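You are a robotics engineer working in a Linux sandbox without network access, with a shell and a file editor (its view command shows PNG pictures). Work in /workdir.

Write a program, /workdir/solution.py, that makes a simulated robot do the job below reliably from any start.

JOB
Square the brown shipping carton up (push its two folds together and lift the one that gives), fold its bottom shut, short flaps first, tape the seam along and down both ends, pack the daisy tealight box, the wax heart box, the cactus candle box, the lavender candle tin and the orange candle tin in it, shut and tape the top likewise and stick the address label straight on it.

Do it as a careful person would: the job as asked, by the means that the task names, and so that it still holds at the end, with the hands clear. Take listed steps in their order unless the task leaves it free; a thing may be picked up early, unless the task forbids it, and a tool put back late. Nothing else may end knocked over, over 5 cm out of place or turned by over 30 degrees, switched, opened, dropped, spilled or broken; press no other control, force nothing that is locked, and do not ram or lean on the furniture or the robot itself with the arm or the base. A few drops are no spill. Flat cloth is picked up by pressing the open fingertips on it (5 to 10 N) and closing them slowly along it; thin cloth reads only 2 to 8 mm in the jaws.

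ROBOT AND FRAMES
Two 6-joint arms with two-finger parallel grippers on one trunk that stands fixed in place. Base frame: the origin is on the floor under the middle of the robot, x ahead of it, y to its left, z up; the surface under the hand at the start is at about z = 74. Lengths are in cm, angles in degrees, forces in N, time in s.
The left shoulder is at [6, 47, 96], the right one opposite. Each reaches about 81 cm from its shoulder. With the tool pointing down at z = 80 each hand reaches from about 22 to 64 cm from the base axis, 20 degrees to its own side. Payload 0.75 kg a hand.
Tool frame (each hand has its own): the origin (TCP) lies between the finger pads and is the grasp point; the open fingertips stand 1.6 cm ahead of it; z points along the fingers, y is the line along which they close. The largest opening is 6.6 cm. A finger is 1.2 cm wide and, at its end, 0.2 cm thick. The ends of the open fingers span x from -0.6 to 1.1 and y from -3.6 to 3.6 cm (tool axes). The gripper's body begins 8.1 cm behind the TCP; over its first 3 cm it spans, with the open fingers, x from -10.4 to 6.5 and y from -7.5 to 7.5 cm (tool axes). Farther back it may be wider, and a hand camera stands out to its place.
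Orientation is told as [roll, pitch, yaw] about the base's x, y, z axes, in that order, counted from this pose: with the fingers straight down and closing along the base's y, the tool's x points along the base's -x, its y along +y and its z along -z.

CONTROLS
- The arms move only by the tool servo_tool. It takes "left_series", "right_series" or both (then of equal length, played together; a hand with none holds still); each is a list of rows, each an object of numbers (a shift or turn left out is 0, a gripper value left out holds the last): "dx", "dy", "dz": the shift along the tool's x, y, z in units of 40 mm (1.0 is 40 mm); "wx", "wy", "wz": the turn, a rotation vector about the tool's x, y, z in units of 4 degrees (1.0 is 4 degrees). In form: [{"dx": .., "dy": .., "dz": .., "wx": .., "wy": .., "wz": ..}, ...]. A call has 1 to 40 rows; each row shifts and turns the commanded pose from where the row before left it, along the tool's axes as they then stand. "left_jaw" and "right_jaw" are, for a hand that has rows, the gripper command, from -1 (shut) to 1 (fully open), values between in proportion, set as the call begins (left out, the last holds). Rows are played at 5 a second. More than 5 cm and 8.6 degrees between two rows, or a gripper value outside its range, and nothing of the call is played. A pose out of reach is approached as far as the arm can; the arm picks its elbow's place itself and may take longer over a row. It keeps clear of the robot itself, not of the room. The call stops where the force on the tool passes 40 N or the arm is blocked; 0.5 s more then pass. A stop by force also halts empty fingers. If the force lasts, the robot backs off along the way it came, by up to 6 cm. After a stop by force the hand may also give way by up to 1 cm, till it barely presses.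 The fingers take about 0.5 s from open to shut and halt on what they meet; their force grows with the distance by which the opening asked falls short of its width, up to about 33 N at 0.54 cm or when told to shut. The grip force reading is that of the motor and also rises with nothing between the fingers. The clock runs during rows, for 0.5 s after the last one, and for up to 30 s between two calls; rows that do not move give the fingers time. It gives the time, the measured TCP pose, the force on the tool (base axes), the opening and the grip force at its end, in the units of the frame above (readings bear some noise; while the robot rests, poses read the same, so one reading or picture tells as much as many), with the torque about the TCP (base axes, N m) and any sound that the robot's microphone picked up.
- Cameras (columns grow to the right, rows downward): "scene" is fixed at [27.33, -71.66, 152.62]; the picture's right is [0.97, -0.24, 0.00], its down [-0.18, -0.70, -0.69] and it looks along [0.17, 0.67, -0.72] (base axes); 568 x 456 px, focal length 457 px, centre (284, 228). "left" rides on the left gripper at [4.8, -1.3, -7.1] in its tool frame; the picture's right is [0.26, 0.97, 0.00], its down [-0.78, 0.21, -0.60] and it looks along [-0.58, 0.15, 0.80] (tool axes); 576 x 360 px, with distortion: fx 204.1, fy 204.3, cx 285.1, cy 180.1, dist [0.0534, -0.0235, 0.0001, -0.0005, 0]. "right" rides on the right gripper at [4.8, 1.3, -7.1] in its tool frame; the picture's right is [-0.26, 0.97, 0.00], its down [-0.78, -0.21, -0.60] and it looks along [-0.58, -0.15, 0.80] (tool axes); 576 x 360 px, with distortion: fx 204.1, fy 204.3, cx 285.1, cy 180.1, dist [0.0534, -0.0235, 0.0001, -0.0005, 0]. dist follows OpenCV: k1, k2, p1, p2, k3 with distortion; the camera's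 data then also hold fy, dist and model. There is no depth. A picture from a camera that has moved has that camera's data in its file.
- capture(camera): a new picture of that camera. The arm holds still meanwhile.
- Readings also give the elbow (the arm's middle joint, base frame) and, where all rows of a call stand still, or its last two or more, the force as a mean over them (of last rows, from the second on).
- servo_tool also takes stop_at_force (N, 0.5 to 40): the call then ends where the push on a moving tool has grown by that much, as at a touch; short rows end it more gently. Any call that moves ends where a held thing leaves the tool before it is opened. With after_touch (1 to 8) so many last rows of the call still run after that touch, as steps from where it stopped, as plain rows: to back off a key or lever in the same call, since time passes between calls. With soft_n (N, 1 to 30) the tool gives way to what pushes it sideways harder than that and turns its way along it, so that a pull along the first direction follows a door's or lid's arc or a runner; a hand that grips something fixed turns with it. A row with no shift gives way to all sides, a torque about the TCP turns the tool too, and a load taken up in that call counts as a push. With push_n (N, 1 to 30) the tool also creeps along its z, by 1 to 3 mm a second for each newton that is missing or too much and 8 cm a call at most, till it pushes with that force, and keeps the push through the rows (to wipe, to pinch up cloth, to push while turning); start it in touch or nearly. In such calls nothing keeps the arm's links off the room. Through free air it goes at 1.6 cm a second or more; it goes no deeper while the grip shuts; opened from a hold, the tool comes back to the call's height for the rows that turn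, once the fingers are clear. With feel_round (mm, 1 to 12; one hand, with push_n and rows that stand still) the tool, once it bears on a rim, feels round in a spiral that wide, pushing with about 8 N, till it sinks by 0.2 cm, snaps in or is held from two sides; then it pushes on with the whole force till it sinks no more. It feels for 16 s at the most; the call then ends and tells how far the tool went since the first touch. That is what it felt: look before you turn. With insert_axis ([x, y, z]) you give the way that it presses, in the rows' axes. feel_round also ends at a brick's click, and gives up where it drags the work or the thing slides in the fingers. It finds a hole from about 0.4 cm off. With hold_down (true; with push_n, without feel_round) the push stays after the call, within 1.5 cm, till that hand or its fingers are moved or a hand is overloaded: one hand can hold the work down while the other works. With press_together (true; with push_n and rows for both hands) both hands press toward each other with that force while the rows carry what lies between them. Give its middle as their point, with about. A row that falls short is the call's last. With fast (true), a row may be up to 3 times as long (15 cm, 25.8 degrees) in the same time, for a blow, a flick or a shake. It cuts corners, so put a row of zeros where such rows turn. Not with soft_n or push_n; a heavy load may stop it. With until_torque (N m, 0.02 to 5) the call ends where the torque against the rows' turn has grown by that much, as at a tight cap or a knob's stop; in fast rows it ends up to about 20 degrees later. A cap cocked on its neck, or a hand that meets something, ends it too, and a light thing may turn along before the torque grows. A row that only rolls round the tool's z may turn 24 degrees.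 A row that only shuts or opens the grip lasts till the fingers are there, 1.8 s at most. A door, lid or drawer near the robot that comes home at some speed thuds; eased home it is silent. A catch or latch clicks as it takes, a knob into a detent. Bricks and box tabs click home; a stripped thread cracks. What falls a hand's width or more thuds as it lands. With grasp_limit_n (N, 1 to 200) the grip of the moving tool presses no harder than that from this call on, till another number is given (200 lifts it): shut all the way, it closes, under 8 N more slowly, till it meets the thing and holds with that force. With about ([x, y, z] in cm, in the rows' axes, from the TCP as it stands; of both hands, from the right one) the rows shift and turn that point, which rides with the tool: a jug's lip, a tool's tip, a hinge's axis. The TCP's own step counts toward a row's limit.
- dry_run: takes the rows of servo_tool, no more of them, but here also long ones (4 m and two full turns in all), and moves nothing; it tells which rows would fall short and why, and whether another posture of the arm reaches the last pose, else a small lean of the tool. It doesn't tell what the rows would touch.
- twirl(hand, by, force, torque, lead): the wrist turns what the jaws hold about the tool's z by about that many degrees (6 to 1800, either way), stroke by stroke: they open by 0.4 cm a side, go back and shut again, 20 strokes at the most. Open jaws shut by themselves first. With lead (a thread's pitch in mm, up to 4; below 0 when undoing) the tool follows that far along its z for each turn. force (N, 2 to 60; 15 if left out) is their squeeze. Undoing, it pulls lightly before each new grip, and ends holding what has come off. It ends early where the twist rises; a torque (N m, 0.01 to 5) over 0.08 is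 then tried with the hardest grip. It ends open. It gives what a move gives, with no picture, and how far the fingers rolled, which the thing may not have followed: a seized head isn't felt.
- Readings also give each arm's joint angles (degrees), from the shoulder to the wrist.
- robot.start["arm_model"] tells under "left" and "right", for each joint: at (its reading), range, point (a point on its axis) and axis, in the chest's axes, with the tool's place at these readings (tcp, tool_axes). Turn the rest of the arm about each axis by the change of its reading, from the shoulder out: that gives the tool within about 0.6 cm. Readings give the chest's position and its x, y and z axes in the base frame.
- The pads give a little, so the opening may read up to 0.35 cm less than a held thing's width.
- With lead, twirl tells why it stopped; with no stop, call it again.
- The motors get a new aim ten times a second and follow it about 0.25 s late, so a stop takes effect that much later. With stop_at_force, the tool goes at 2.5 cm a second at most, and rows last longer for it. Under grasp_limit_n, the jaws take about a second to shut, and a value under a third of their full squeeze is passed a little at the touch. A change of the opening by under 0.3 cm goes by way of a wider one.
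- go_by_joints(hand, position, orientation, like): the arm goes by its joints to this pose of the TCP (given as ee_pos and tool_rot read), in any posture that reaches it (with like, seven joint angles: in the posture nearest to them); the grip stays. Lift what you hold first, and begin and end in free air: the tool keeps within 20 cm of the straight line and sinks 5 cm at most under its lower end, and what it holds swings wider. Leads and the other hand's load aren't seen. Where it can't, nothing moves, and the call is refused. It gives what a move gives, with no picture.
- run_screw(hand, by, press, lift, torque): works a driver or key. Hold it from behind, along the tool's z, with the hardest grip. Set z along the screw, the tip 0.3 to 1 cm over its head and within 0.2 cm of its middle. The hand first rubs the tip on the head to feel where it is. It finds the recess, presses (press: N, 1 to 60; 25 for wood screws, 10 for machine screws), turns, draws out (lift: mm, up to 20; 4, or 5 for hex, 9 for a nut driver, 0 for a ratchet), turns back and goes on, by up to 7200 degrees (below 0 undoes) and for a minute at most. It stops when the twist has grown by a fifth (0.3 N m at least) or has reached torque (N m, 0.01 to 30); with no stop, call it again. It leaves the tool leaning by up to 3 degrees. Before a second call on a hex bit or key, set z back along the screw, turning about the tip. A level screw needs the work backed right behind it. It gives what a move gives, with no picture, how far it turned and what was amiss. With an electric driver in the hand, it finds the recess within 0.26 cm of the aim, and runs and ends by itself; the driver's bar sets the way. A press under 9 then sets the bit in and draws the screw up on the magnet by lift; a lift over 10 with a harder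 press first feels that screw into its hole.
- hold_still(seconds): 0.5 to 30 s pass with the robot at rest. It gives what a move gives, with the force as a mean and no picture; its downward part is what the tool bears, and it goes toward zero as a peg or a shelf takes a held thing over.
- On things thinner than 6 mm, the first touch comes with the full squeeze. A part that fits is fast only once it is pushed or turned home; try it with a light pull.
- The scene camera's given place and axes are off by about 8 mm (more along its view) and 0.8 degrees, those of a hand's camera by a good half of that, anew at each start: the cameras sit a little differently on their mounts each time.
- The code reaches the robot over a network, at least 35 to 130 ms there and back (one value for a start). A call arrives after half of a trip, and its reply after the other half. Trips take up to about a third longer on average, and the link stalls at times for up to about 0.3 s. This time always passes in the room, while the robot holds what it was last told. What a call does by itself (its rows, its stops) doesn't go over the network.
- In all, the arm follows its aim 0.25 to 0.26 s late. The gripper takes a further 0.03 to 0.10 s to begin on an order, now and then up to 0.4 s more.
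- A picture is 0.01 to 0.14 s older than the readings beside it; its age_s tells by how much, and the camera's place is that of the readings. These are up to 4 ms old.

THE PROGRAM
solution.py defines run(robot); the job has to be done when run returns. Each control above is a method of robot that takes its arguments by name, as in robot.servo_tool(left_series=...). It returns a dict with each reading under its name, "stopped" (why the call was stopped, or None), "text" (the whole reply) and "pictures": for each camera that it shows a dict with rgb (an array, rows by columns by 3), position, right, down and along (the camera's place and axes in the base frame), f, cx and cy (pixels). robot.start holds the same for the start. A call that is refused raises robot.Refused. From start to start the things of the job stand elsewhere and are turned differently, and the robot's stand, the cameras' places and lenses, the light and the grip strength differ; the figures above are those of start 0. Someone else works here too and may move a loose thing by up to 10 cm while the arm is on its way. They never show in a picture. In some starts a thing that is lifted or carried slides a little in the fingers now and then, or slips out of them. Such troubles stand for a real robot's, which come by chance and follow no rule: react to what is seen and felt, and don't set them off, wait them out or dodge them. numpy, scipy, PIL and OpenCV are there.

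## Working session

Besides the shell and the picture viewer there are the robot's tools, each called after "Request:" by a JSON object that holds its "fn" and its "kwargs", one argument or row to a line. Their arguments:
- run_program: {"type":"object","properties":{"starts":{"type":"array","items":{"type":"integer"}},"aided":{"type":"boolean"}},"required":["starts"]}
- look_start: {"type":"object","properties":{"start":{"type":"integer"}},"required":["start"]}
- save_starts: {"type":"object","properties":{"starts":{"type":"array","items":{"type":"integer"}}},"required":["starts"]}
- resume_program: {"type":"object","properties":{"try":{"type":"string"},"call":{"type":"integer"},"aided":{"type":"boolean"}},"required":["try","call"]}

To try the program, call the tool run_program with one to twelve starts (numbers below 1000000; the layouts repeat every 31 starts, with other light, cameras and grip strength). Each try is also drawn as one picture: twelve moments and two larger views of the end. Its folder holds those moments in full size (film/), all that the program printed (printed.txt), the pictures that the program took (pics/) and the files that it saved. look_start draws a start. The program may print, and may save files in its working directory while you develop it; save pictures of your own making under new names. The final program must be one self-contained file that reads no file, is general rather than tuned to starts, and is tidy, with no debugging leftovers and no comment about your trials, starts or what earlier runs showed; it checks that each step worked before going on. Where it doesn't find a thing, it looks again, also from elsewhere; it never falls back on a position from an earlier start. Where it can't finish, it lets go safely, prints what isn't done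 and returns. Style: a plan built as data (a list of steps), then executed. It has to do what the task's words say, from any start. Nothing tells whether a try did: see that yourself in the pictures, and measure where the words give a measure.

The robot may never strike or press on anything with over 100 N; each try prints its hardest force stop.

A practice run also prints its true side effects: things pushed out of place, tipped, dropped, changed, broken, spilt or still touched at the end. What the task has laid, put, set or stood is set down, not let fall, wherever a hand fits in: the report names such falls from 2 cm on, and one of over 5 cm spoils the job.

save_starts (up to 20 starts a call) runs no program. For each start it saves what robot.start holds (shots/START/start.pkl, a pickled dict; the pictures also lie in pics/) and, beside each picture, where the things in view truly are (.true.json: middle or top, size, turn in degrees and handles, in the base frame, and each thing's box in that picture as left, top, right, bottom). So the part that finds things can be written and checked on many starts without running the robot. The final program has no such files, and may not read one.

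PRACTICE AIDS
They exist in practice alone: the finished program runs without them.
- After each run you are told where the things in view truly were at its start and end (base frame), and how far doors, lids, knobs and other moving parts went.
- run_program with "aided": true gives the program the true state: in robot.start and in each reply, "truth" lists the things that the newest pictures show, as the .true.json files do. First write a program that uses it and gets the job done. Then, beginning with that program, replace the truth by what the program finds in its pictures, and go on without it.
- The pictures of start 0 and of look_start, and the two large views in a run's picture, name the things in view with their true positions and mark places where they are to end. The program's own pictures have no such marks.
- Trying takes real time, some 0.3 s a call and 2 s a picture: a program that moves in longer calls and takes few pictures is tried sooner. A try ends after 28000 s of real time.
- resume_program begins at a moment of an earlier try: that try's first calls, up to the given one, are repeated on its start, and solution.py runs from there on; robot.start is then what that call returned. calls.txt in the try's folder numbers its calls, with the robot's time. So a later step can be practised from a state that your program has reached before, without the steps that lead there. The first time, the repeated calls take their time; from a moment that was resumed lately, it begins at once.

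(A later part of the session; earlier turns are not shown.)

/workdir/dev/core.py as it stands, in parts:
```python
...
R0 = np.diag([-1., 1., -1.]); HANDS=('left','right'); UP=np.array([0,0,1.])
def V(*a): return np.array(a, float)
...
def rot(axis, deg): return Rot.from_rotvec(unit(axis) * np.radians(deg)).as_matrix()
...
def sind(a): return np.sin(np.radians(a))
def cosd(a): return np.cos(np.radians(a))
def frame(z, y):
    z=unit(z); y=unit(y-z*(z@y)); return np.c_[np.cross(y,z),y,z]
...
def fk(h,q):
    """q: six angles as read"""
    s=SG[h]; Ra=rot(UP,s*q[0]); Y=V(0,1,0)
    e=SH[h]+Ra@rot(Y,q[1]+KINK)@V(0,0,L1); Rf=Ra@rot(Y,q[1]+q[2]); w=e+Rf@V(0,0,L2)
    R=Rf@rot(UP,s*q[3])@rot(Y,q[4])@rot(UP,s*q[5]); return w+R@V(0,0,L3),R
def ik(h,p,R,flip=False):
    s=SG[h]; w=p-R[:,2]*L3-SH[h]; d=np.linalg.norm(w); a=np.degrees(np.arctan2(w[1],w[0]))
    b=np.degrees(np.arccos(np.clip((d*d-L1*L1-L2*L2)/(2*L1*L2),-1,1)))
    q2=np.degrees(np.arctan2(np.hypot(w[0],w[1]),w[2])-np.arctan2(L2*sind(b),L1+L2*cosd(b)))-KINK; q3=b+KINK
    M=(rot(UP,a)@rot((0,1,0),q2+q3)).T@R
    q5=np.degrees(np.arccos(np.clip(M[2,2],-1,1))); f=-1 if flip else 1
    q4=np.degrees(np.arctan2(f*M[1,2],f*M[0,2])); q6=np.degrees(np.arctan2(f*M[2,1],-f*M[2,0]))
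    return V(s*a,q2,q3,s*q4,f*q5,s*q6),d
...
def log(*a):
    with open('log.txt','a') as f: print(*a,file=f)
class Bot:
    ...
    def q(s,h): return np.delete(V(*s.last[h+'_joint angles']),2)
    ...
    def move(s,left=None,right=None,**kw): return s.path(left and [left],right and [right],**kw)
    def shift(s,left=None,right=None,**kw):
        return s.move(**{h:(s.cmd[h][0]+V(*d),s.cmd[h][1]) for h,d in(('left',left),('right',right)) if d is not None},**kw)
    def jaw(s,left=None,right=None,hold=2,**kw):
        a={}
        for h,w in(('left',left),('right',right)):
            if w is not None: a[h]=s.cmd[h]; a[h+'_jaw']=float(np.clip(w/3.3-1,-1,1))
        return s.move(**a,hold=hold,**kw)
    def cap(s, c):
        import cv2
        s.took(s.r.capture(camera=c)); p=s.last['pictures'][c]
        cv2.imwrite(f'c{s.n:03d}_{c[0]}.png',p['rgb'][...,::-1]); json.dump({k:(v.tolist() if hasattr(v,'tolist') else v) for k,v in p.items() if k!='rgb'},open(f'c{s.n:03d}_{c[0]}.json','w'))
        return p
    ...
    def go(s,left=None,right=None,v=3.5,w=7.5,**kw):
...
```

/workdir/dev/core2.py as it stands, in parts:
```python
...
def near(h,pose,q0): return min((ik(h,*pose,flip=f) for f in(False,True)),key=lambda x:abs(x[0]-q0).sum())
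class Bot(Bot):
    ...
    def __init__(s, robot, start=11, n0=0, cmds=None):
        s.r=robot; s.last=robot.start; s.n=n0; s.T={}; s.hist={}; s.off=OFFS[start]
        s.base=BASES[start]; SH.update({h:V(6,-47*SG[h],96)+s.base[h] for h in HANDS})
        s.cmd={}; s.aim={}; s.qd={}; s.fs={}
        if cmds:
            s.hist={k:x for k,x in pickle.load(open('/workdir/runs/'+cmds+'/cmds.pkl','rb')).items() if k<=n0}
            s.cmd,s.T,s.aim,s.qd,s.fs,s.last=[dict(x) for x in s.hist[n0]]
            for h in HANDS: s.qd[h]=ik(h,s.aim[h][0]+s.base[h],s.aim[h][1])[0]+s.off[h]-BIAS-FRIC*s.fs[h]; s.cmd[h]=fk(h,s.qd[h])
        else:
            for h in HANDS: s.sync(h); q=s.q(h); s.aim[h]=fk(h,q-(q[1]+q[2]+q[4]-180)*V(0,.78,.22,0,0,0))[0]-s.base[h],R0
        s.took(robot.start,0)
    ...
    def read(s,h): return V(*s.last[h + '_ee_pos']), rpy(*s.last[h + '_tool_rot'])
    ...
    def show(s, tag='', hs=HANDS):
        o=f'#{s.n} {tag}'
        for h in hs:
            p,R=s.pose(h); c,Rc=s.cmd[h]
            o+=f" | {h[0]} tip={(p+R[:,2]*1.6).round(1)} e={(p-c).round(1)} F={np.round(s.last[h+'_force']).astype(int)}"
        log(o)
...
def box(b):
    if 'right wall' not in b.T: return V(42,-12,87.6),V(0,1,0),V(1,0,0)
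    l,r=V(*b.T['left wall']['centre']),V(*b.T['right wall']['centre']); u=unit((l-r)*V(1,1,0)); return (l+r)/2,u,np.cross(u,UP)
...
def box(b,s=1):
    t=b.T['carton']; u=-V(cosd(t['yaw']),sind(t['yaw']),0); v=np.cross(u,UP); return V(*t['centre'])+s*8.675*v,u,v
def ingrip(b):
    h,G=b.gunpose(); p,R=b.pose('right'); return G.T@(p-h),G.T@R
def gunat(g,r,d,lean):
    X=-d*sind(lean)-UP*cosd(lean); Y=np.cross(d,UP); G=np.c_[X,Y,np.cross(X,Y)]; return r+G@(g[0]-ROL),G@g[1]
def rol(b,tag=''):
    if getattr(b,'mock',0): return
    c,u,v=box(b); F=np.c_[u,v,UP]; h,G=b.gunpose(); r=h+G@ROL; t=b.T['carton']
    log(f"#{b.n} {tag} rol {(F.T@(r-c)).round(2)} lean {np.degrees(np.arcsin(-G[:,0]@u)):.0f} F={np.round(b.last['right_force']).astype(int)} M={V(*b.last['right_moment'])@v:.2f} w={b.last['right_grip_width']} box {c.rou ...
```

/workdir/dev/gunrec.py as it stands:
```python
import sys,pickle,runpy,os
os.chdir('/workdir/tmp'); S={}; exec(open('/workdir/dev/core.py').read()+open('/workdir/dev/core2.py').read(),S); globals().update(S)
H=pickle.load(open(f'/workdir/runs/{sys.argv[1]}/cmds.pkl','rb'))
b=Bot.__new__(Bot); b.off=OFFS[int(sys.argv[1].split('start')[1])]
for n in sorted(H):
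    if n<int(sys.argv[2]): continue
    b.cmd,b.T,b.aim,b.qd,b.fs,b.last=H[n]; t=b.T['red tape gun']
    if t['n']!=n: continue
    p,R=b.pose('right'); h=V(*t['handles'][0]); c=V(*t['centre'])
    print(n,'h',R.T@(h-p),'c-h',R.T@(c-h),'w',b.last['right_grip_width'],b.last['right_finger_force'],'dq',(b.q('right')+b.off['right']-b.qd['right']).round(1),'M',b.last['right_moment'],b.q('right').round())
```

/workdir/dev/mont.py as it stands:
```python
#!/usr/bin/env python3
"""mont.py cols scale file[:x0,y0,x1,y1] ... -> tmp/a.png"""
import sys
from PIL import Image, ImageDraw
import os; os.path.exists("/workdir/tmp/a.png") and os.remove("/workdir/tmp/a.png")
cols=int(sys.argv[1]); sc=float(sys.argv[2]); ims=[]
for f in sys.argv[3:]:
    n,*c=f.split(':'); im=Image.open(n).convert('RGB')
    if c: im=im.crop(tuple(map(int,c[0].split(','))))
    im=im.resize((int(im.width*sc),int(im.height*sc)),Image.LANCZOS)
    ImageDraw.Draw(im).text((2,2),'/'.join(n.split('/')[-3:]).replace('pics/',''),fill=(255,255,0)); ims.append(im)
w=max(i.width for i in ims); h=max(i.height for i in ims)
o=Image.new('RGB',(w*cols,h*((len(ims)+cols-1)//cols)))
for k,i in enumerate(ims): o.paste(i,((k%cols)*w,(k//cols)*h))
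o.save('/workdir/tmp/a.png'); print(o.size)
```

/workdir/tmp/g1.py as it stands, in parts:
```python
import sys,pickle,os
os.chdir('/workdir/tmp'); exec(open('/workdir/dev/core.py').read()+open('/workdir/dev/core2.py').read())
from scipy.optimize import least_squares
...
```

Request:
{"fn": "resume_program", "kwargs": {
  "try": "026_start11",
  "call": 63,
  "aided": true
}}

```text
start 11: the program ran to its end; ended at 146 s after 17 calls; force stops 0; side effects: parcel back bottom is still touched; parcel front bottom is still touched; parcel gun is still touched; picture: runs/029_start11/film.png
truly, at the start (base frame, cm): brown shipping carton middle [41.7, -11.5, 74.2], turned -84.0 degrees; daisy tealight box middle [42.2, 21.9, 75.2], turned -75.0 degrees; brown shipping carton inside top [37.3, -11.9, 82.8], turned -84.0 degrees; wax heart box middle [33.7, 25.1, 75.3], turned -82.0 degrees; cactus candle box middle [31.8, 11.5, 76.0], turned -38.0 degrees; lavender candle tin middle [46.2, 9.4, 75.9], turned -85.0 degrees; orange candle tin middle [59.5, 24.9, 75.9], turned 122.0 degrees; address label middle [57.1, 12.1, 81.5], turned -80.0 degrees; brown shipping carton left bottom flap middle [32.4, -8.9, 74.9], turned to 0.0 degrees (shut 90.0, open 0.0); brown shipping carton front bottom flap middle [32.4, -12.4, 74.2], turned to 0.0 degrees (shut 90.0, open 0.0); brown shipping carton left wall middle [41.4, -8.0, 74.9], turned to 2.0 degrees (shut 90.0, open 0.0); brown shipping carton back bottom flap middle [34.0, -29.3, 75.2], turned to 0.0 degrees (shut 90.0, open 0.0); brown shipping carton left top flap middle [50.3, -7.1, 74.9], turned to 0.0 degrees (shut 90.0, open 0.0); label feeder middle [59.7, 12.6, 77.7], turned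 -80.0 degrees; brown shipping carton front top flap middle [51.1, -10.6, 74.2], turned to 0.0 degrees (shut 90.0, open 0.0); brown shipping carton back wall middle [43.4, -28.4, 75.2], turned to 178.0 degrees (shut 90.0, open 0.0)
truly, at the end (base frame, cm): brown shipping carton middle [31.1, -11.7, 87.6], turned -94.0 degrees; daisy tealight box middle [42.2, 21.9, 75.2], turned -75.0 degrees; brown shipping carton inside top [39.7, -12.3, 92.1], turned -94.0 degrees; wax heart box middle [33.7, 25.1, 75.3], turned -82.0 degrees; cactus candle box middle [31.8, 11.5, 76.0], turned -38.0 degrees; lavender candle tin middle [46.2, 9.4, 75.9], turned -85.0 degrees; orange candle tin middle [59.5, 24.9, 75.9], turned 122.0 degrees; address label middle [57.1, 12.1, 81.5], turned -80.0 degrees; brown shipping carton left bottom flap middle [40.2, -4.6, 92.3], turned to 90.0 degrees (shut 90.0, open 0.0); brown shipping carton back bottom flap middle [44.1, -12.9, 92.7], turned to 89.9 degrees (shut 90.0, open 0.0); brown shipping carton front bottom flap middle [35.4, -12.0, 92.7], turned to 90.3 degrees (shut 90.0, open 0.0); red tape gun middle [37.9, -38.5, 97.9], turned 87.0 degrees; brown shipping carton left wall middle [40.5, -0.3, 87.6], turned to 88.8 degrees (shut 90.0, open 0.0); brown shipping carton back wall middle [48.4, -13.2, 87.6], turned to 91.2 degrees (shut 90.0, open 0.0); brown shipping carton right bottom flap middle [39.3, -20.3, 92.3], turned to 90.0 degrees (shut 90.0, open 0.0); brown shipping carton left top flap middle [40.5, -0.3, 78.6], turned to -0.0 degrees (shut 90.0, open 0.0)
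truly, parts that move: brown shipping carton left bottom flap turns from 90 (shut) to 0 (open) degrees: 0 at the start, 0 to 90 on the way, 90 at the end; brown shipping carton front bottom flap turns from 90 (shut) to 0 (open) degrees: 0 at the start, 0 to 90.3 on the way, 90.3 at the end; brown shipping carton left wall turns from 90 (shut) to 0 (open) degrees: 2 at the start, 2 to 88.8 on the way, 88.8 at the end; brown shipping carton back bottom flap turns from 90 (shut) to 0 (open) degrees: 0 at the start, 0 to 89.9 on the way, 89.9 at the end; brown shipping carton left top flap turns from 90 (shut) to 0 (open) degrees: 0 at the start, 0 to 0 on the way, -0 at the end; brown shipping carton front top flap turns from 90 (shut) to 0 (open) degrees: 0 at the start, 0 to 0 on the way, 0 at the end; brown shipping carton back wall turns from 90 (shut) to 0 (open) degrees: 178 at the start, 91.2 to 178 on the way, 91.2 at the end; brown shipping carton right bottom flap turns from 90 (shut) to 0 (open) degrees: 89.6 at the start, 89.6 to 90 on the way, 90 at the end
```

```bash
cd /workdir && dev/lg; dev/mont.py 2 1.5 $(ls $(dev/last)/c[01]*.png | tail -2)
```

```text
#64 | l tip=[40.4 -8.6 93.4] e=[ 0.2 -0.2 1.3] F=[-3 5 11] | r tip=[ 40.6 -34.3 105.5] e=[ 0. 0. -0.5] F=[ 0 -2 0]
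[-27.41 -22.53 148.31 -86.71 -43.69 -68.19] [-27.3 -21.2 148.5 -89.7 -41.7 -71.8]
#68 rol [-15.17 -0.4 -0.84] lean -44 F=[ 9 -4 -6] M=-0.15 w=2.14 box [ 39.8 -12.3 87.6] -94.0 90 [90, 90] []
#69 -13.5 rol [-13.74 -0.4 -0.68] lean -45 F=[ 9 -5 -5] M=-0.14 w=2.14 box [ 39.8 -12.3 87.6] -94.0 90 [90, 90] []
#70 -13.0 rol [-13.58 -0.61 -1.12] lean -43 F=[10 -6 -5] M=-0.29 w=2.14 box [ 39.8 -12.3 87.6] -94.0 90 [90, 90] []
#71 -12.5 rol [-13.54 -0.26 -1.68] lean -42 F=[ 9 -5 -5] M=-0.35 w=2.15 box [ 39.8 -12.3 87.6] -94.0 90 [90, 90] []
#72 -12.0 rol [-13.59 -0.29 -2.32] lean -39 F=[ 8 -6 -5] M=-0.39 w=2.15 box [ 39.8 -12.3 87.6] -94.0 90 [90, 90] []
#73 -11.5 rol [-13.56 -0.29 -2.72] lean -38 F=[ 8 -3 -5] M=-0.63 w=2.19 box [ 39.8 -12.3 87.6] -94.0 90 [90, 90] []
#74 0 rol [-13.59 -0.33 -2.05] lean -37 F=[ 2 -4 -11] M=-0.54 w=2.2 box [ 39.8 -12.3 87.6] -94.0 90 [90, 90] []
#75 1 rol [-13.52 -0.49 -0.98] lean -37 F=[ 2 -4 -8] M=-0.60 w=2.2 box [ 39.8 -12.3 87.6] -94.0 90 [90, 90] []
#76 2 rol [-13.47 -0.57 0.07] lean -38 F=[ 1 -3 -10] M=-0.48 w=2.2 box [ 39.8 -12.3 87.6] -94.0 90 [90, 90] []
#77 3 rol [-13.45 -0.22 1.18] lean -38 F=[ 2 -5 -9] M=-0.39 w=2.2 box [ 39.8 -12.3 87.6] -94.0 90 [90, 90] []
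#78 4 rol [-13.6 -0.21 2.13] lean -37 F=[ 2 0 -8] M=-0.63 w=2.2 box [ 39.8 -12.3 87.6] -94.0 90 [90, 90] []
(1728, 684)
```

View /workdir/tmp/a.png

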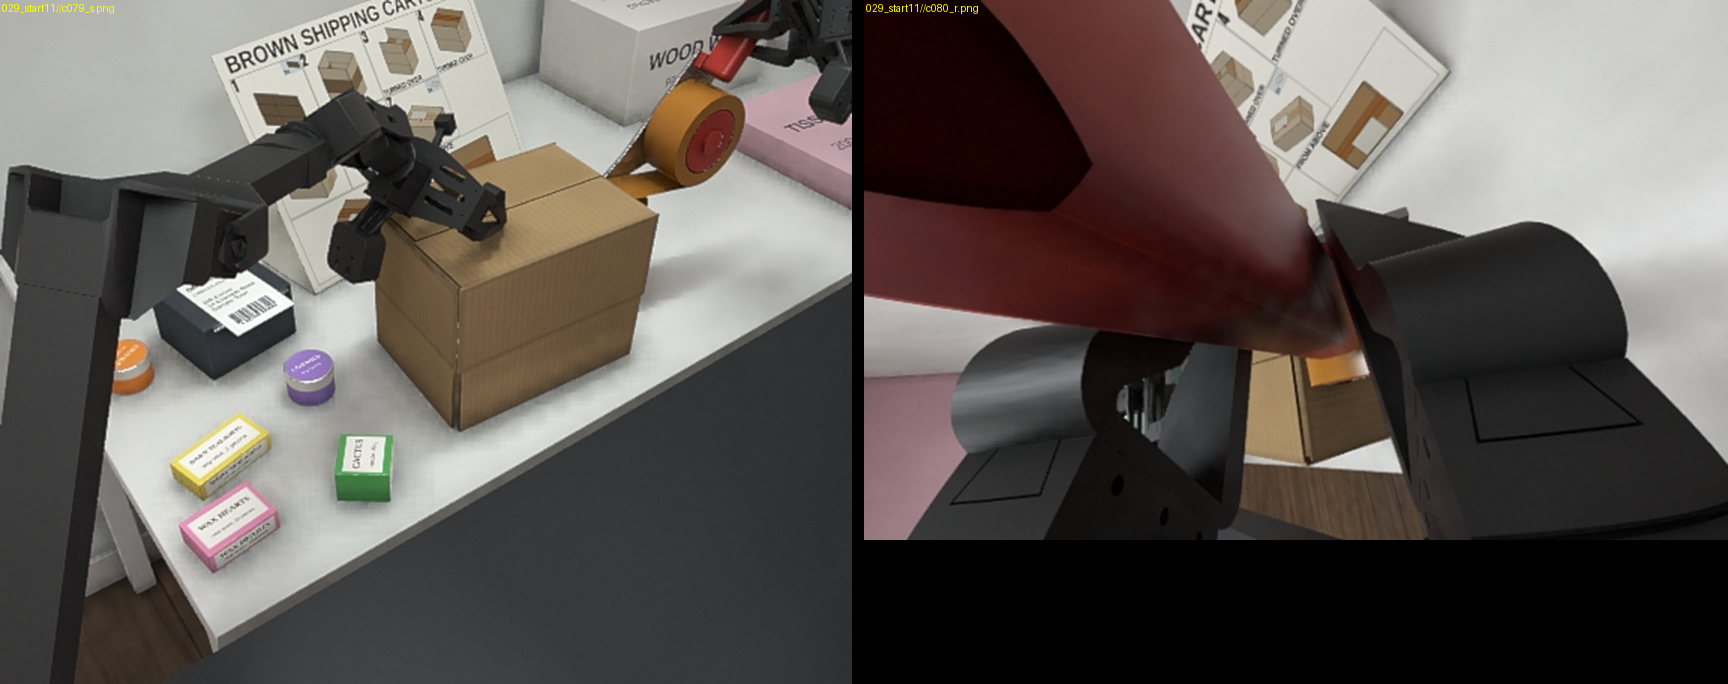

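```bash
cd /workdir && cat > dev/e10.py <<'E'
RESUME=dict(start=11,n0=68,cmds='029_start11')
def main(b):
    c,u,v=box(b); gr=(V(2.73,1.23,0),frame(V(.55,.83,0),V(0,0,1)))
    at=lambda x,z,l=0:gunat(gr,c+u*x+UP*(z+.8),u,l)
    b.flips=1; b.shift(left=-UP*.8); b.show()
    b.move(right=at(-15,0,-75),v=1,w=4); b.cap('scene'); rol(b)
    for x in np.arange(-13.5,-10.9,.5):
        b.move(right=at(x,0,-75),v=.3); rol(b,x)
    for z in (1,2,3,4):
        b.move(right=at(x,z,-75),v=.3); rol(b,z)
    b.cap('scene'); b.cap('right')
E
python3 - <<'E'
s=open('/workdir/dev/core2.py').read()
s=s.replace("s.qd[h]=ik(h,s.aim[h][0]+s.base[h],s.aim[h][1])[0]","s.qd[h]=near(h,(s.aim[h][0]+s.base[h],s.aim[h][1]),s.q(h))[0]")
open('/workdir/dev/core2.py','w').write(s)
E
dev/mk e10.py
```

```text
mock ok 83
```

Request:
{"fn": "resume_program", "kwargs": {
  "try": "029_start11",
  "call": 68,
  "aided": true
}}

```text
start 11: the program ran to its end; ended at 149 s after 15 calls; force stops 0; side effects: parcel back bottom is still touched; parcel front bottom is still touched; parcel gun is still touched; picture: runs/030_start11/film.png
truly, at the start (base frame, cm): brown shipping carton middle [41.7, -11.5, 74.2], turned -84.0 degrees; daisy tealight box middle [42.2, 21.9, 75.2], turned -75.0 degrees; brown shipping carton inside top [37.3, -11.9, 82.8], turned -84.0 degrees; wax heart box middle [33.7, 25.1, 75.3], turned -82.0 degrees; cactus candle box middle [31.8, 11.5, 76.0], turned -38.0 degrees; lavender candle tin middle [46.2, 9.4, 75.9], turned -85.0 degrees; orange candle tin middle [59.5, 24.9, 75.9], turned 122.0 degrees; address label middle [57.1, 12.1, 81.5], turned -80.0 degrees; brown shipping carton left bottom flap middle [32.4, -8.9, 74.9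], turned to 0.0 degrees (shut 90.0, open 0.0); brown shipping carton front bottom flap middle [32.4, -12.4, 74.2], turned to 0.0 degrees (shut 90.0, open 0.0); brown shipping carton left wall middle [41.4, -8.0, 74.9], turned to 2.0 degrees (shut 90.0, open 0.0); brown shipping carton back bottom flap middle [34.0, -29.3, 75.2], turned to 0.0 degrees (shut 90.0, open 0.0); brown shipping carton left top flap middle [50.3, -7.1, 74.9], turned to 0.0 degrees (shut 90.0, open 0.0); label feeder middle [59.7, 12.6, 77.7], turned -80.0 degrees; brown shipping carton front top flap middle [51.1, -10.6, 74.2], turned to 0.0 degrees (shut 90.0, open 0.0); brown shipping carton back wall middle [43.4, -28.4, 75.2], turned to 178.0 degrees (shut 90.0, open 0.0)
truly, at the end (base frame, cm): brown shipping carton middle [31.3, -10.3, 87.6], turned -92.0 degrees; daisy tealight box middle [42.2, 21.9, 75.2], turned -75.0 degrees; brown shipping carton inside top [39.9, -10.6, 92.1], turned -92.0 degrees; wax heart box middle [33.7, 25.1, 75.3], turned -82.0 degrees; cactus candle box middle [31.8, 11.5, 76.0], turned -38.0 degrees; lavender candle tin middle [46.2, 9.4, 75.9], turned -85.0 degrees; orange candle tin middle [59.5, 24.9, 75.9], turned 122.0 degrees; address label middle [57.1, 12.1, 81.5], turned -80.0 degrees; brown shipping carton left bottom flap middle [40.1, -2.9, 92.3], turned to 90.0 degrees (shut 90.0, open 0.0); brown shipping carton back bottom flap middle [44.3, -11.1, 92.7], turned to 90.3 degrees (shut 90.0, open 0.0); brown shipping carton front bottom flap middle [35.6, -10.4, 92.7], turned to 90.3 degrees (shut 90.0, open 0.0); red tape gun middle [37.9, -39.2, 90.0], turned 87.0 degrees; brown shipping carton back wall middle [48.6, -11.2, 87.6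], turned to 91.2 degrees (shut 90.0, open 0.0); brown shipping carton left wall middle [40.4, 1.4, 87.6], turned to 88.8 degrees (shut 90.0, open 0.0); brown shipping carton right bottom flap middle [39.7, -18.6, 92.3], turned to 90.0 degrees (shut 90.0, open 0.0); brown shipping carton right wall middle [39.5, -22.9, 87.6], turned to 88.8 degrees (shut 90.0, open 0.0)
truly, parts that move: brown shipping carton left bottom flap turns from 90 (shut) to 0 (open) degrees: 0 at the start, 0 to 90 on the way, 90 at the end; brown shipping carton front bottom flap turns from 90 (shut) to 0 (open) degrees: 0 at the start, 0 to 90.3 on the way, 90.3 at the end; brown shipping carton left wall turns from 90 (shut) to 0 (open) degrees: 2 at the start, 2 to 88.8 on the way, 88.8 at the end; brown shipping carton back bottom flap turns from 90 (shut) to 0 (open) degrees: 0 at the start, 0 to 90.3 on the way, 90.3 at the end; brown shipping carton left top flap turns from 90 (shut) to 0 (open) degrees: 0 at the start, 0 to 0 on the way, -0 at the end; brown shipping carton front top flap turns from 90 (shut) to 0 (open) degrees: 0 at the start, 0 to 0 on the way, 0 at the end; brown shipping carton back wall turns from 90 (shut) to 0 (open) degrees: 178 at the start, 91.2 to 178 on the way, 91.2 at the end; brown shipping carton right bottom flap turns from 90 (shut) to 0 (open) degrees: 89.6 at the start, 89.6 to 90 on the way, 90 at the end
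```

```bash
cd /workdir && dev/lg; dev/mont.py 2 1.2 $(ls $(dev/last)/c[01]*.png | tail -2)
```

```text
#69 | l tip=[40.6 -8.8 93.2] e=[ 0.3 -0.4 2. ] F=[ 3 -3 15] | r tip=[ 40. -43.9 98.8] e=[-0.2 -0. -0.4] F=[ 8 -5 -5]
#71 rol [-14.99 -0.25 0.25] lean -75 F=[-3 3 3] M=-0.45 w=2.14 box [ 39.8 -12.3 87.6] -94.0 90 [90, 90] []
#72 -13.5 rol [-13.59 -0.07 0.17] lean -75 F=[ 3 -4 -14] M=-0.16 w=2.14 box [ 39.8 -12.3 87.6] -94.0 90 [90, 90] []
#73 -13.0 rol [-13.64 0.25 -0.07] lean -73 F=[ 3 -8 -14] M=-0.20 w=2.14 box [ 39.8 -12.3 87.6] -94.0 90 [90, 90] []
#74 -12.5 rol [-13.73 -0.31 -0.09] lean -73 F=[ 3 -11 -15] M=-0.22 w=2.15 box [ 39.8 -11.9 87.6] -93.0 90 [90, 90] []
#75 -12.0 rol [-13.58 -0.32 -0.31] lean -72 F=[ 4 -10 -8] M=-0.55 w=2.15 box [ 39.9 -11.6 87.6] -93.0 90 [90, 90] []
#76 -11.5 rol [-13.58 -0.32 -0.31] lean -72 F=[ 4 -10 -9] M=-0.49 w=2.15 box [ 39.9 -11.2 87.6] -93.0 90 [90, 90] []
#77 -11.0 rol [-13.67 -0.38 -0.51] lean -71 F=[ 4 -10 -10] M=-0.53 w=2.15 box [ 40. -10.6 87.6] -92.0 90 [90, 90] []
#78 1 rol [-13.6 -0.45 -0.36] lean -70 F=[ 4 -8 -16] M=-0.48 w=2.19 box [ 40. -10.6 87.6] -92.0 90 [90, 90] []
#79 2 rol [-13.6 -0.43 -0.21] lean -68 F=[ 5 -8 -16] M=-0.67 w=2.19 box [ 40. -10.6 87.6] -92.0 90 [90, 90] []
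 TEXT 80 ['heard: rip']
#80 3 rol [-13.62 -0.84 0.81] lean -68 F=[ 5 -6 -15] M=-0.61 w=2.19 box [ 40. -10.6 87.6] -92.0 90 [90, 90] []
 TEXT 81 ['heard: rip']
#81 4 rol [-13.5 -1.11 1.77] lean -68 F=[ 4 -6 -16] M=-0.62 w=2.19 box [ 40. -10.6 87.6] -92.0 90 [90, 90] []
(1382, 547)
```

View /workdir/tmp/a.png

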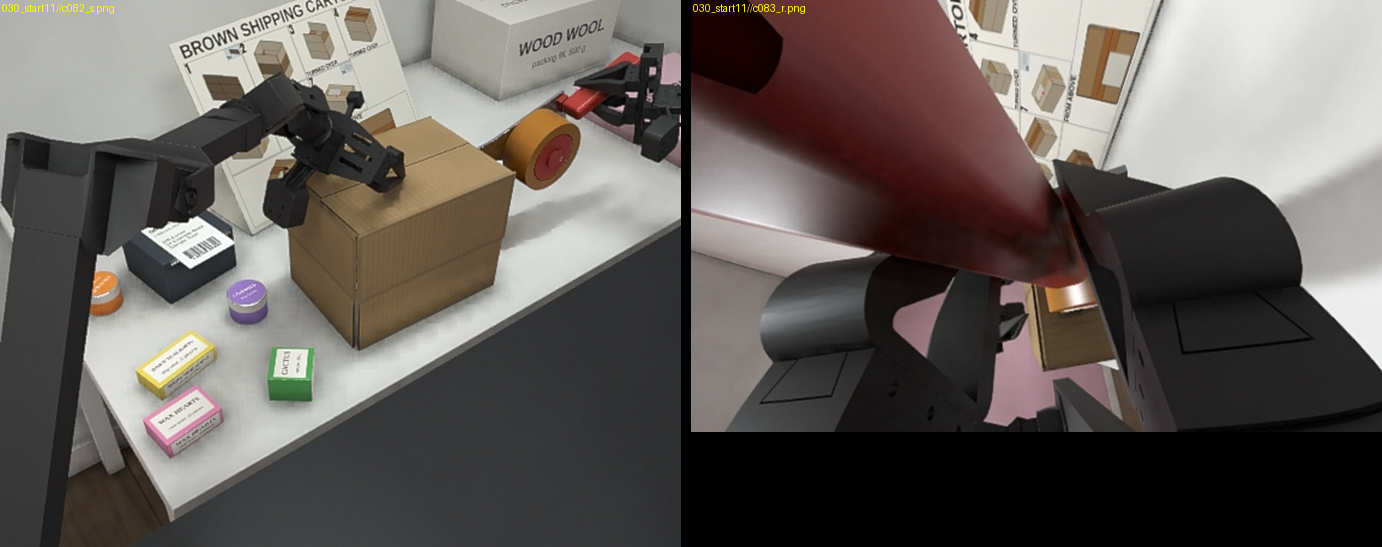

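```bash
cd /workdir
cat > dev/e10.py <<'E'
RESUME=dict(start=11,n0=82,cmds='030_start11')
def main(b):
    c,u,v=box(b); gr=(V(2.73,1.23,0),frame(V(.55,.83,0),V(0,0,1)))
    def at(x,z,l=0,pre=4):
        p,R=gunat(gr,c+u*x+UP*(z+.6),u,l); return p,rot(v,pre)@R
    b.flips=1
    for x,z,l in ((-13,3,-70),(-13.1,5,-60),(-12.8,6,-50),(-12,6.3,-45),(-10,6.1,-42),(-8,6.1,-42)):
        b.move(right=at(x,z,l),v=.4,w=2); rol(b,(x,z,l))
    b.cap('scene')
    for l in (-48,-54,-60,-66):
        b.move(right=at(-8,6.1,l,0),v=.4,w=2); rol(b,l)
    b.cap('scene')
    for x,z in ((-8,5),(-7,5),(-6,6),(-6,8),(-6,11)):
        b.move(right=at(x,z,l,0),v=.4,w=2); rol(b,(x,z))
    b.cap('scene')
E
dev/mk e10.py
```

```text
mock ok 100
```

Request:
{"fn": "resume_program", "kwargs": {
  "try": "030_start11",
  "call": 82,
  "aided": true
}}

```text
start 11: the program ran to its end; ended at 179 s after 18 calls; force stops 0; side effects: parcel back bottom is still touched; parcel front bottom is still touched; parcel gun is still touched; picture: runs/031_start11/film.png
truly, at the start (base frame, cm): brown shipping carton middle [41.7, -11.5, 74.2], turned -84.0 degrees; daisy tealight box middle [42.2, 21.9, 75.2], turned -75.0 degrees; brown shipping carton inside top [37.3, -11.9, 82.8], turned -84.0 degrees; wax heart box middle [33.7, 25.1, 75.3], turned -82.0 degrees; cactus candle box middle [31.8, 11.5, 76.0], turned -38.0 degrees; lavender candle tin middle [46.2, 9.4, 75.9], turned -85.0 degrees; orange candle tin middle [59.5, 24.9, 75.9], turned 122.0 degrees; address label middle [57.1, 12.1, 81.5], turned -80.0 degrees; brown shipping carton left bottom flap middle [32.4, -8.9, 74.9], turned to 0.0 degrees (shut 90.0, open 0.0); brown shipping carton front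 bottom flap middle [32.4, -12.4, 74.2], turned to 0.0 degrees (shut 90.0, open 0.0); brown shipping carton left wall middle [41.4, -8.0, 74.9], turned to 2.0 degrees (shut 90.0, open 0.0); brown shipping carton back bottom flap middle [34.0, -29.3, 75.2], turned to 0.0 degrees (shut 90.0, open 0.0); brown shipping carton left top flap middle [50.3, -7.1, 74.9], turned to 0.0 degrees (shut 90.0, open 0.0); label feeder middle [59.7, 12.6, 77.7], turned -80.0 degrees; brown shipping carton front top flap middle [51.1, -10.6, 74.2], turned to 0.0 degrees (shut 90.0, open 0.0); brown shipping carton back wall middle [43.4, -28.4, 75.2], turned to 178.0 degrees (shut 90.0, open 0.0)
truly, at the end (base frame, cm): brown shipping carton middle [31.0, -10.2, 87.6], turned -92.0 degrees; daisy tealight box middle [42.2, 21.9, 75.2], turned -75.0 degrees; brown shipping carton inside top [39.6, -10.5, 92.1], turned -92.0 degrees; wax heart box middle [33.7, 25.1, 75.3], turned -82.0 degrees; cactus candle box middle [31.8, 11.5, 76.0], turned -38.0 degrees; lavender candle tin middle [46.2, 9.4, 75.9], turned -85.0 degrees; orange candle tin middle [59.5, 24.9, 75.9], turned 122.0 degrees; address label middle [57.1, 12.1, 81.5], turned -80.0 degrees; brown shipping carton back bottom flap middle [44.0, -10.6, 92.7], turned to 90.3 degrees (shut 90.0, open 0.0); brown shipping carton left bottom flap middle [39.9, -2.6, 92.3], turned to 90.0 degrees (shut 90.0, open 0.0); brown shipping carton front bottom flap middle [35.3, -10.3, 92.7], turned to 90.3 degrees (shut 90.0, open 0.0); red tape gun middle [37.9, -31.9, 99.9], turned 102.0 degrees; brown shipping carton back wall middle [48.3, -10.8, 87.6], turned to 90.0 degrees (shut 90.0, open 0.0); brown shipping carton right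 bottom flap middle [39.3, -18.3, 92.3], turned to 90.0 degrees (shut 90.0, open 0.0); brown shipping carton left wall middle [40.1, 1.7, 87.6], turned to 90.0 degrees (shut 90.0, open 0.0); brown shipping carton left top flap middle [40.1, 1.7, 78.6], turned to -0.0 degrees (shut 90.0, open 0.0)
truly, parts that move: brown shipping carton left bottom flap turns from 90 (shut) to 0 (open) degrees: 0 at the start, 0 to 90 on the way, 90 at the end; brown shipping carton front bottom flap turns from 90 (shut) to 0 (open) degrees: 0 at the start, 0 to 90.3 on the way, 90.3 at the end; brown shipping carton left wall turns from 90 (shut) to 0 (open) degrees: 2 at the start, 2 to 90 on the way, 90 at the end; brown shipping carton back bottom flap turns from 90 (shut) to 0 (open) degrees: 0 at the start, 0 to 90.3 on the way, 90.3 at the end; brown shipping carton left top flap turns from 90 (shut) to 0 (open) degrees: 0 at the start, 0 to 0 on the way, -0 at the end; brown shipping carton front top flap turns from 90 (shut) to 0 (open) degrees: 0 at the start, 0 to 0 on the way, 0 at the end; brown shipping carton back wall turns from 90 (shut) to 0 (open) degrees: 178 at the start, 90 to 178 on the way, 90 at the end; brown shipping carton right bottom flap turns from 90 (shut) to 0 (open) degrees: 89.9 at the start, 89.9 to 90 on the way, 90 at the end
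```

```bash
cd /workdir && dev/lg; dev/mont.py 3 2.4 $(for f in $(dev/last)/c[01]*.png; do echo $f:290,0,540,210; done)
```

```text
#83 (-13, 3, -70) rol [-13.63 -0.72 2.35] lean -67 F=[ -1 -4 -14] M=-0.47 w=2.19 box [ 40. -10.6 87.6] -92.0 90 [90, 90] []
#84 (-13.1, 5, -60) rol [-13.64 -1.56 4.31] lean -57 F=[ 0 -2 -13] M=-0.09 w=2.19 box [ 40. -10.6 87.6] -92.0 90 [90, 90] []
#85 (-12.8, 6, -50) rol [-13.57 -1.67 5.36] lean -47 F=[ 3 -2 -10] M=-0.08 w=2.19 box [ 40. -10.6 87.6] -92.0 90 [90, 90] []
#86 (-12, 6.3, -45) rol [-12.92 -1.35 6. ] lean -43 F=[ 1 -3 -8] M=-0.03 w=2.19 box [ 40. -10.6 87.6] -92.0 90 [90, 90] []
#87 (-10, 6.1, -42) rol [-10.66 -2.23 6.7 ] lean -41 F=[-3 -2 -6] M=0.03 w=2.16 box [ 40. -10.6 87.6] -92.0 90 [90, 90] []
#88 (-8, 6.1, -42) rol [-8.24 -2.55 6.7 ] lean -43 F=[-8 -3 -4] M=0.01 w=2.08 box [ 40. -10.6 87.6] -92.0 90 [90, 90] []
 TEXT 90 ['heard: snap']
#90 -48 rol [-8.32 -2.64 6.45] lean -48 F=[0 2 2] M=0.15 w=2.11 box [ 40. -10.6 87.6] -92.0 90 [90, 90] []
#91 -54 rol [-8.4 -2.52 6.95] lean -55 F=[0 1 5] M=0.15 w=2.11 box [ 40. -10.6 87.6] -92.0 90 [90, 90] []
#92 -60 rol [-8.53 -2.56 7.05] lean -60 F=[1 1 4] M=0.23 w=2.11 box [ 39.8 -10.5 87.6] -92.0 90 [90, 90] []
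#93 -66 rol [-8.55 -2.78 7.48] lean -67 F=[1 0 5] M=0.23 w=2.11 box [ 39.8 -10.5 87.6] -92.0 90 [90, 90] []
#95 (-8, 5) rol [-8.61 -2.82 7.65] lean -69 F=[ 1 -2 7] M=0.51 w=2.13 box [ 39.7 -10.5 87.6] -92.0 90 [90, 90] []
#96 (-7, 5) rol [-8.19 -2.88 7.78] lean -70 F=[ 1 -12 5] M=0.68 w=2.11 box [ 39.7 -10.5 87.6] -92.0 90 [90, 90] []
#97 (-6, 6) rol [-7.12 -3.54 8.66] lean -68 F=[ 0 -10 -7] M=0.20 w=2.11 box [ 39.7 -10.5 87.6] -92.0 90 [90, 90] []
#98 (-6, 8) rol [-6.82 -4.8 8.96] lean -64 F=[ 2 -1 -12] M=-0.10 w=2.11 box [ 39.7 -10.5 87.6] -92.0 90 [90, 90] []
#99 (-6, 11) rol [-6.81 -4.62 11.63] lean -64 F=[ 2 0 -11] M=-0.16 w=2.08 box [ 39.7 -10.5 87.6] -92.0 90 [90, 90] []
(1800, 504)
```

View /workdir/tmp/a.png

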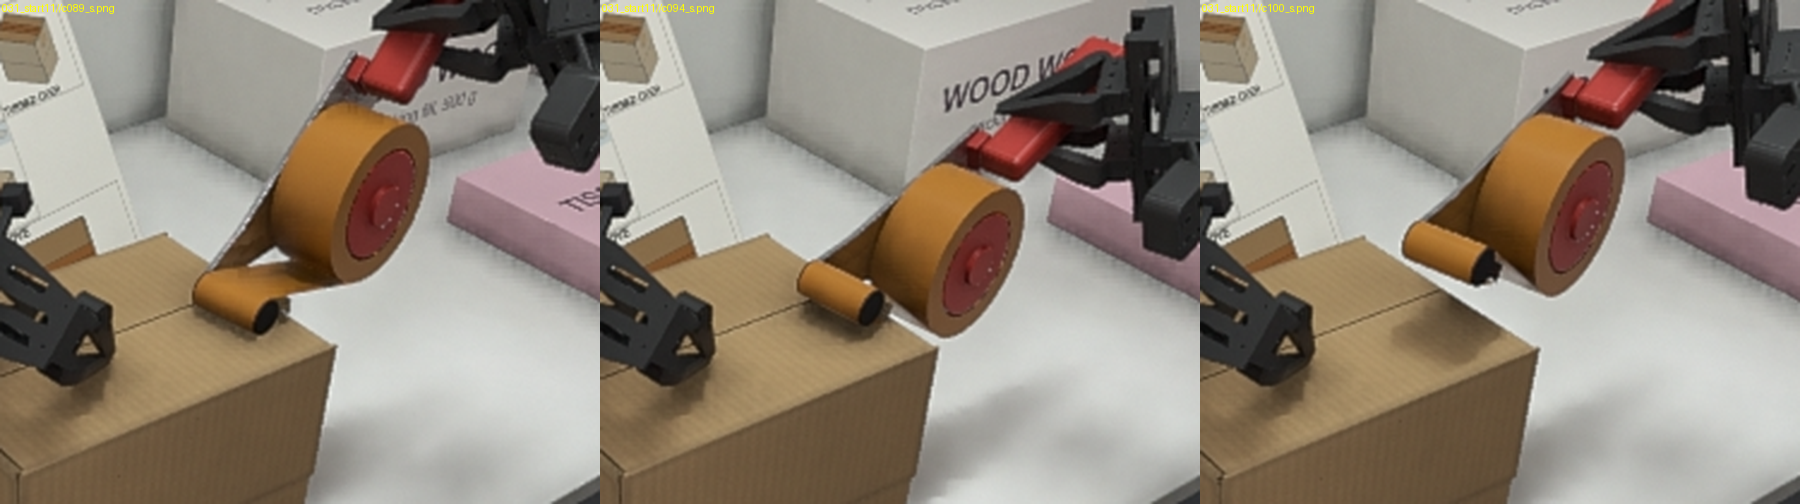

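```bash
cd /workdir && sed -i "s/^for n in sorted(H):/SH.update({h:SH[h]+BASES[int(sys.argv[1].split('start')[1])][h] for h in HANDS})\nfor n in sorted(H):/; s/,'M',b.last\['right_moment'\]/,'tilt',t['tilt']/" dev/gunrec.py; python3 dev/gunrec.py 031_start11 56 | awk 'NR<6 || NR%2==0'; dev/mont.py 3 1.05 runs/008_start11/c007_r.png runs/008_start11/c033_r.png runs/007_start11/c030_r.png runs/008_start11/c015_l.png runs/008_start11/c027_l.png runs/008_start11/c032_l.png
```

```text
56 h [ 2.78 -0.01 -1.92] c-h [-8.72  1.71  3.19] w 6.48 0.1 dq [-0.1  0.4 -0.2  0.6  0.9 -0.4] tilt 0 [-20.  25. 126.  40.  22. -80.]
57 h [ 2.78 -0.01 -1.92] c-h [-8.72  1.71  3.19] w 6.48 0.1 dq [-0.1  0.4 -0.2  0.6  0.9 -0.4] tilt 0 [-20.  25. 126.  40.  22. -80.]
58 h [ 2.74  0.09 -1.96] c-h [-8.78  1.93  3.19] w 2.17 27.8 dq [-0.5  0.6 -0.4  0.3  0.2 -0.6] tilt 0 [-21.  25. 126.  39.  22. -80.]
59 h [ 2.    0.08 -2.42] c-h [-7.86  1.83  5.12] w 2.16 27.9 dq [-0.1  1.3  0.3  0.4  0.3 -1. ] tilt 14 [-16.   5. 108.  12.  56. -45.]
60 h [ 2.    0.08 -2.42] c-h [-7.86  1.83  5.12] w 2.14 28.1 dq [-0.1  1.2  0.3  0.4  0.4 -0.9] tilt 14 [-16.   5. 108.  12.  56. -45.]
61 h [ 1.5  -0.02 -2.56] c-h [-7.72  1.91  5.21] w 2.14 27.7 dq [-0.9 -0.   0.5  1.5 -0.9 -0.9] tilt 89 [  28.  -31.  128.  -43.   40. -121.]
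63 h [ 1.58  0.04 -2.53] c-h [-7.78  1.79  5.15] w 2.14 28.1 dq [-0.6  0.3  0.3  1.3 -1.  -0.9] tilt 89 [  37.  -24.  131.  -57.   40. -100.]
65 h [ 1.57  0.03 -2.58] c-h [-7.77  1.81  5.17] w 2.14 28.1 dq [ 0.   0.1  0.2  1.2 -0.1 -0.8] tilt 89 [  24.  -31.  133.  -39.   32. -126.]
67 h [ 1.39  0.03 -2.55] c-h [-7.7   1.85  5.18] w 2.14 28.0 dq [-0.7  0.4 -0.1 -1.7 -0.9  0.5] tilt 90 [-12. -24. 152. -76. -30. -77.]
69 h [ 1.49 -0.02 -2.55] c-h [-7.75  1.86  5.09] w 2.14 27.8 dq [-0.6  0.4  0.1 -1.3 -0.8  0.2] tilt 90 [-12. -24. 152. -76. -30. -78.]
71 h [ 1.54  0.08 -2.57] c-h [-7.76  1.79  5.17] w 2.14 28.0 dq [ 0.   0.9 -0.8 -0.7  0.1 -0.4] tilt 91 [-32.  18. 154. -66. -75. -98.]
73 h [ 1.62 -0.07 -2.55] c-h [-7.8   2.03  5.02] w 2.14 27.7 dq [-0.5  0.7 -0.7  0.4  0.1 -0.3] tilt 91 [-27.  17. 156. -59. -75. -99.]
75 h [ 1.63 -0.04 -2.52] c-h [-7.89  2.18  4.83] w 2.15 28.3 dq [-0.6  0.4 -0.7  0.8 -0.2 -0.9] tilt 92 [ -24.   17.  156.  -55.  -75. -100.]
77 h [ 1.68 -0.06 -2.58] c-h [-7.87  2.27  4.93] w 2.15 28.3 dq [-0.7  0.4 -0.6  0.7 -0.2 -1. ] tilt 92 [ -21.   16.  157.  -52.  -75. -101.]
79 h [ 1.64 -0.2  -2.57] c-h [-7.62  2.71  4.94] w 2.19 28.0 dq [-0.2  0.8 -0.5  0.6  0.2 -2.1] tilt 92 [-20.  10. 158. -53. -71. -97.]
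81 h [ 1.61 -0.28 -2.51] c-h [-7.68  2.71  4.82] w 2.19 27.5 dq [-0.5  0.8 -0.3 -0.   0.2 -2. ] tilt 92 [-21.   4. 158. -56. -67. -92.]
83 h [ 1.66 -0.25 -2.55] c-h [-7.72  2.73  4.84] w 2.19 27.7 dq [-0.5  0.7 -0.4 -0.2 -0.  -1.4] tilt 93 [-21.   3. 154. -59. -65. -88.]
85 h [ 1.64 -0.15 -2.45] c-h [-7.75  2.8   4.62] w 2.19 28.2 dq [-0.7  0.5  0.2 -0.1 -1.  -1. ] tilt 91 [ -8. -26. 145. -84. -30. -58.]
87 h [ 1.84 -0.01 -2.36] c-h [-8.04  2.6   4.38] w 2.16 27.6 dq [-1.2 -0.   0.   3.8 -1.7 -4.5] tilt 90 [   9.  -30.  140. -105.  -12.  -35.]
89 h [ 1.77  0.15 -2.29] c-h [-8.13  2.3   4.28] w 2.08 28.4 dq [-0.9  0.6  0.3  7.8 -1.1 -8.4] tilt 89 [  15.  -28.  139. -107.   -6.  -30.]
91 h [ 1.86  0.26 -2.34] c-h [-8.35  1.82  4.33] w 2.11 27.7 dq [-1.   0.8 -0.1  0.2 -1.4  0.7] tilt 90 [  5. -24. 146. -64. -21. -70.]
93 h [ 1.98  0.21 -2.32] c-h [-8.44  1.74  4.08] w 2.11 27.9 dq [-0.3  0.8 -0.6 -0.1 -0.3  2. ] tilt 91 [ -3. -14. 153. -51. -42. -81.]
95 h [ 1.93  0.39 -2.25] c-h [-8.55  1.32  3.84] w 2.13 27.9 dq [-0.6  0.6 -0.5  0.8 -0.6  2. ] tilt 91 [ -3. -11. 154. -47. -45. -84.]
97 h [ 2.08  0.43 -2.1 ] c-h [-8.69  1.21  3.56] w 2.11 27.9 dq [-1.6 -0.1 -0.5 -1.  -0.5  1.7] tilt 91 [  2. -14. 153. -43. -40. -86.]
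99 h [ 2.1   0.3  -2.11] c-h [-8.73  1.43  3.55] w 2.08 27.9 dq [-0.4  0.7  0.2 -0.7 -0.9 -1. ] tilt 90 [  3. -23. 148. -57. -30. -71.]
(1812, 756)
```

View /workdir/tmp/a.png

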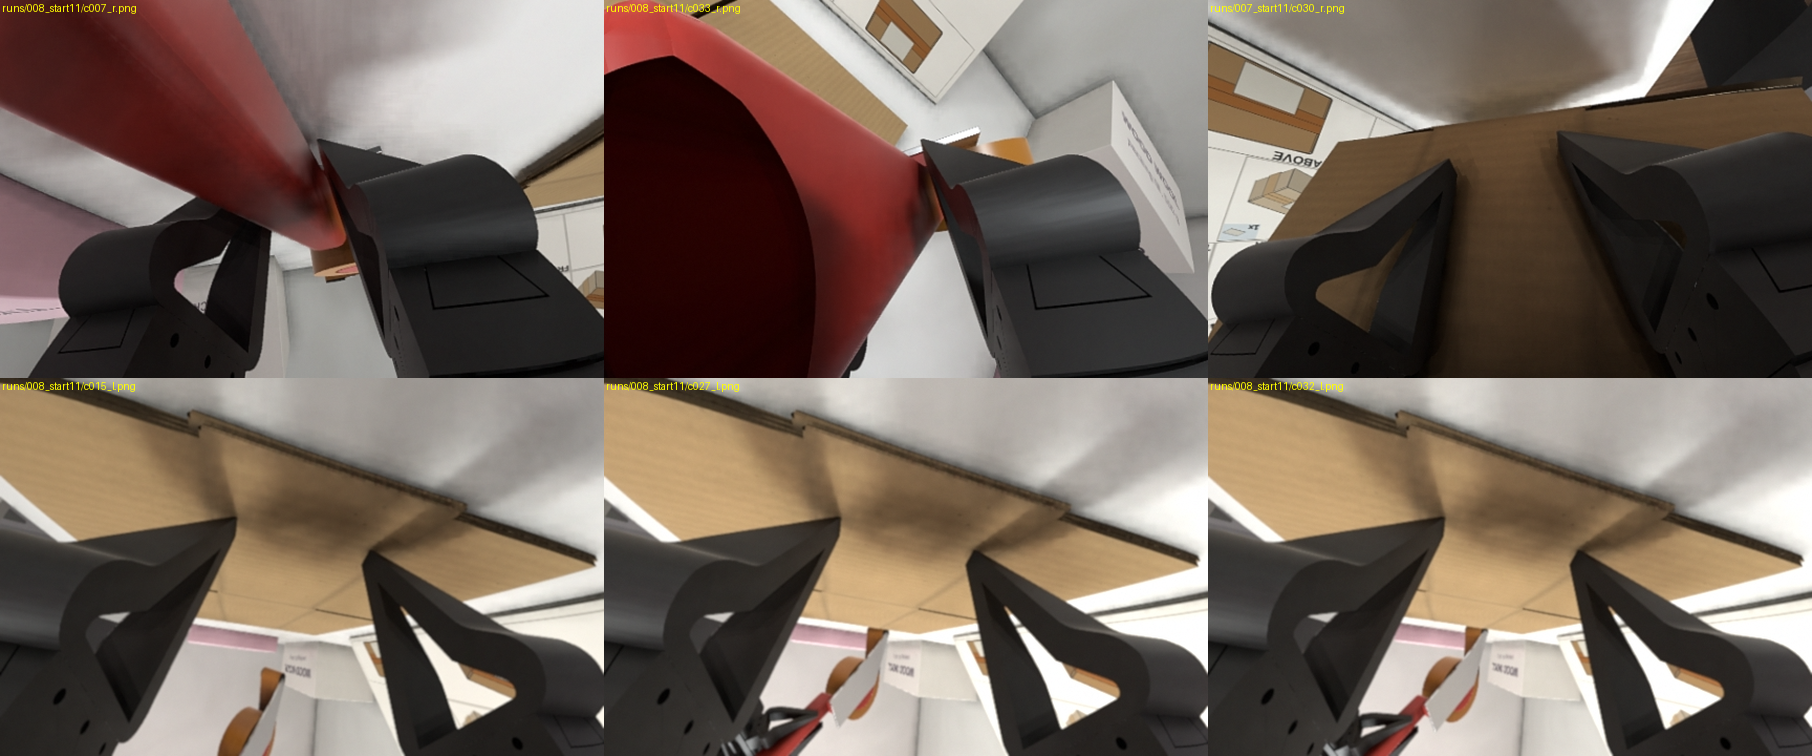

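```bash
cd /workdir
cat > dev/e12.py <<'E'
def main(b):
    b.flips=1; b.go(left=fk('left',V(0,0,80,0,90,0)),right=(V(40,-55,98),R0)); b.cap('right')
    for beta,gx,gy in((0,4.5,0),(20,4.5,-.8),(20,4.5,0),(20,5.3,1.1),(35,4.5,0),(35,4.5,1.),(50,4,0),(50,4,1.1)):
        g=b.T['red tape gun'] if not hasattr(b,'mock') else dict(yaw=14,handles=[(39.2,-58.4,76.9)])
        X=V(cosd(g['yaw']),sind(g['yaw']),0); G=np.c_[X,-UP,np.cross(X,-UP)]; H=V(*g['handles'][0])
        Rg=frame(V(sind(beta),cosd(beta),0),V(0,0,1)); p,R=H+G@V(gx,gy,0),G@Rg
        b.go(right=(p+7*UP,R),right_jaw=.5); b.move(right=(p,R),v=1.5); b.jaw(right=0); o=[]
        for dz in(0,5,12):
            b.move(right=(p+UP*dz,R),v=1,hold=5*(dz>6))
            if hasattr(b,'mock'): continue
            pg,Q=ingrip(b); o+=[pg.round(1),round(np.degrees(np.arctan2(Q[0,2],Q[1,2])),1)]
        log(beta,gx,gy,o,b.last['right_grip_width'],b.last['right_finger_force'],b.qd['right'].round())
        b.move(right=(p,R),v=1); b.jaw(right=5); b.shift(right=UP*7)
E
dev/mk e12.py
```

```text
0 4.5 0 [] 6.59 0.0 [-14.  15. 104.   0.  61. -28.]
20 4.5 -0.8 [] 6.59 0.0 [-20.   6. 118.  17.  40. -45.]
20 4.5 0 [] 6.59 0.0 [-20.   7. 119.  18.  39. -46.]
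20 5.3 1.1 [] 6.59 0.0 [-19.   9. 118.  18.  37. -46.]
35 4.5 0 [] 6.59 0.0 [-24.   4. 128.  50.  28. -80.]
35 4.5 1.0 [] 6.59 0.0 [-24.   6. 129.  53.  26. -83.]
50 4 0 [] 6.59 0.0 [ -30.    5.  137.   94.   32. -127.]
50 4 1.1 [] 6.59 0.0 [ -30.    7.  138.   98.   33. -132.]
mock ok 74
```

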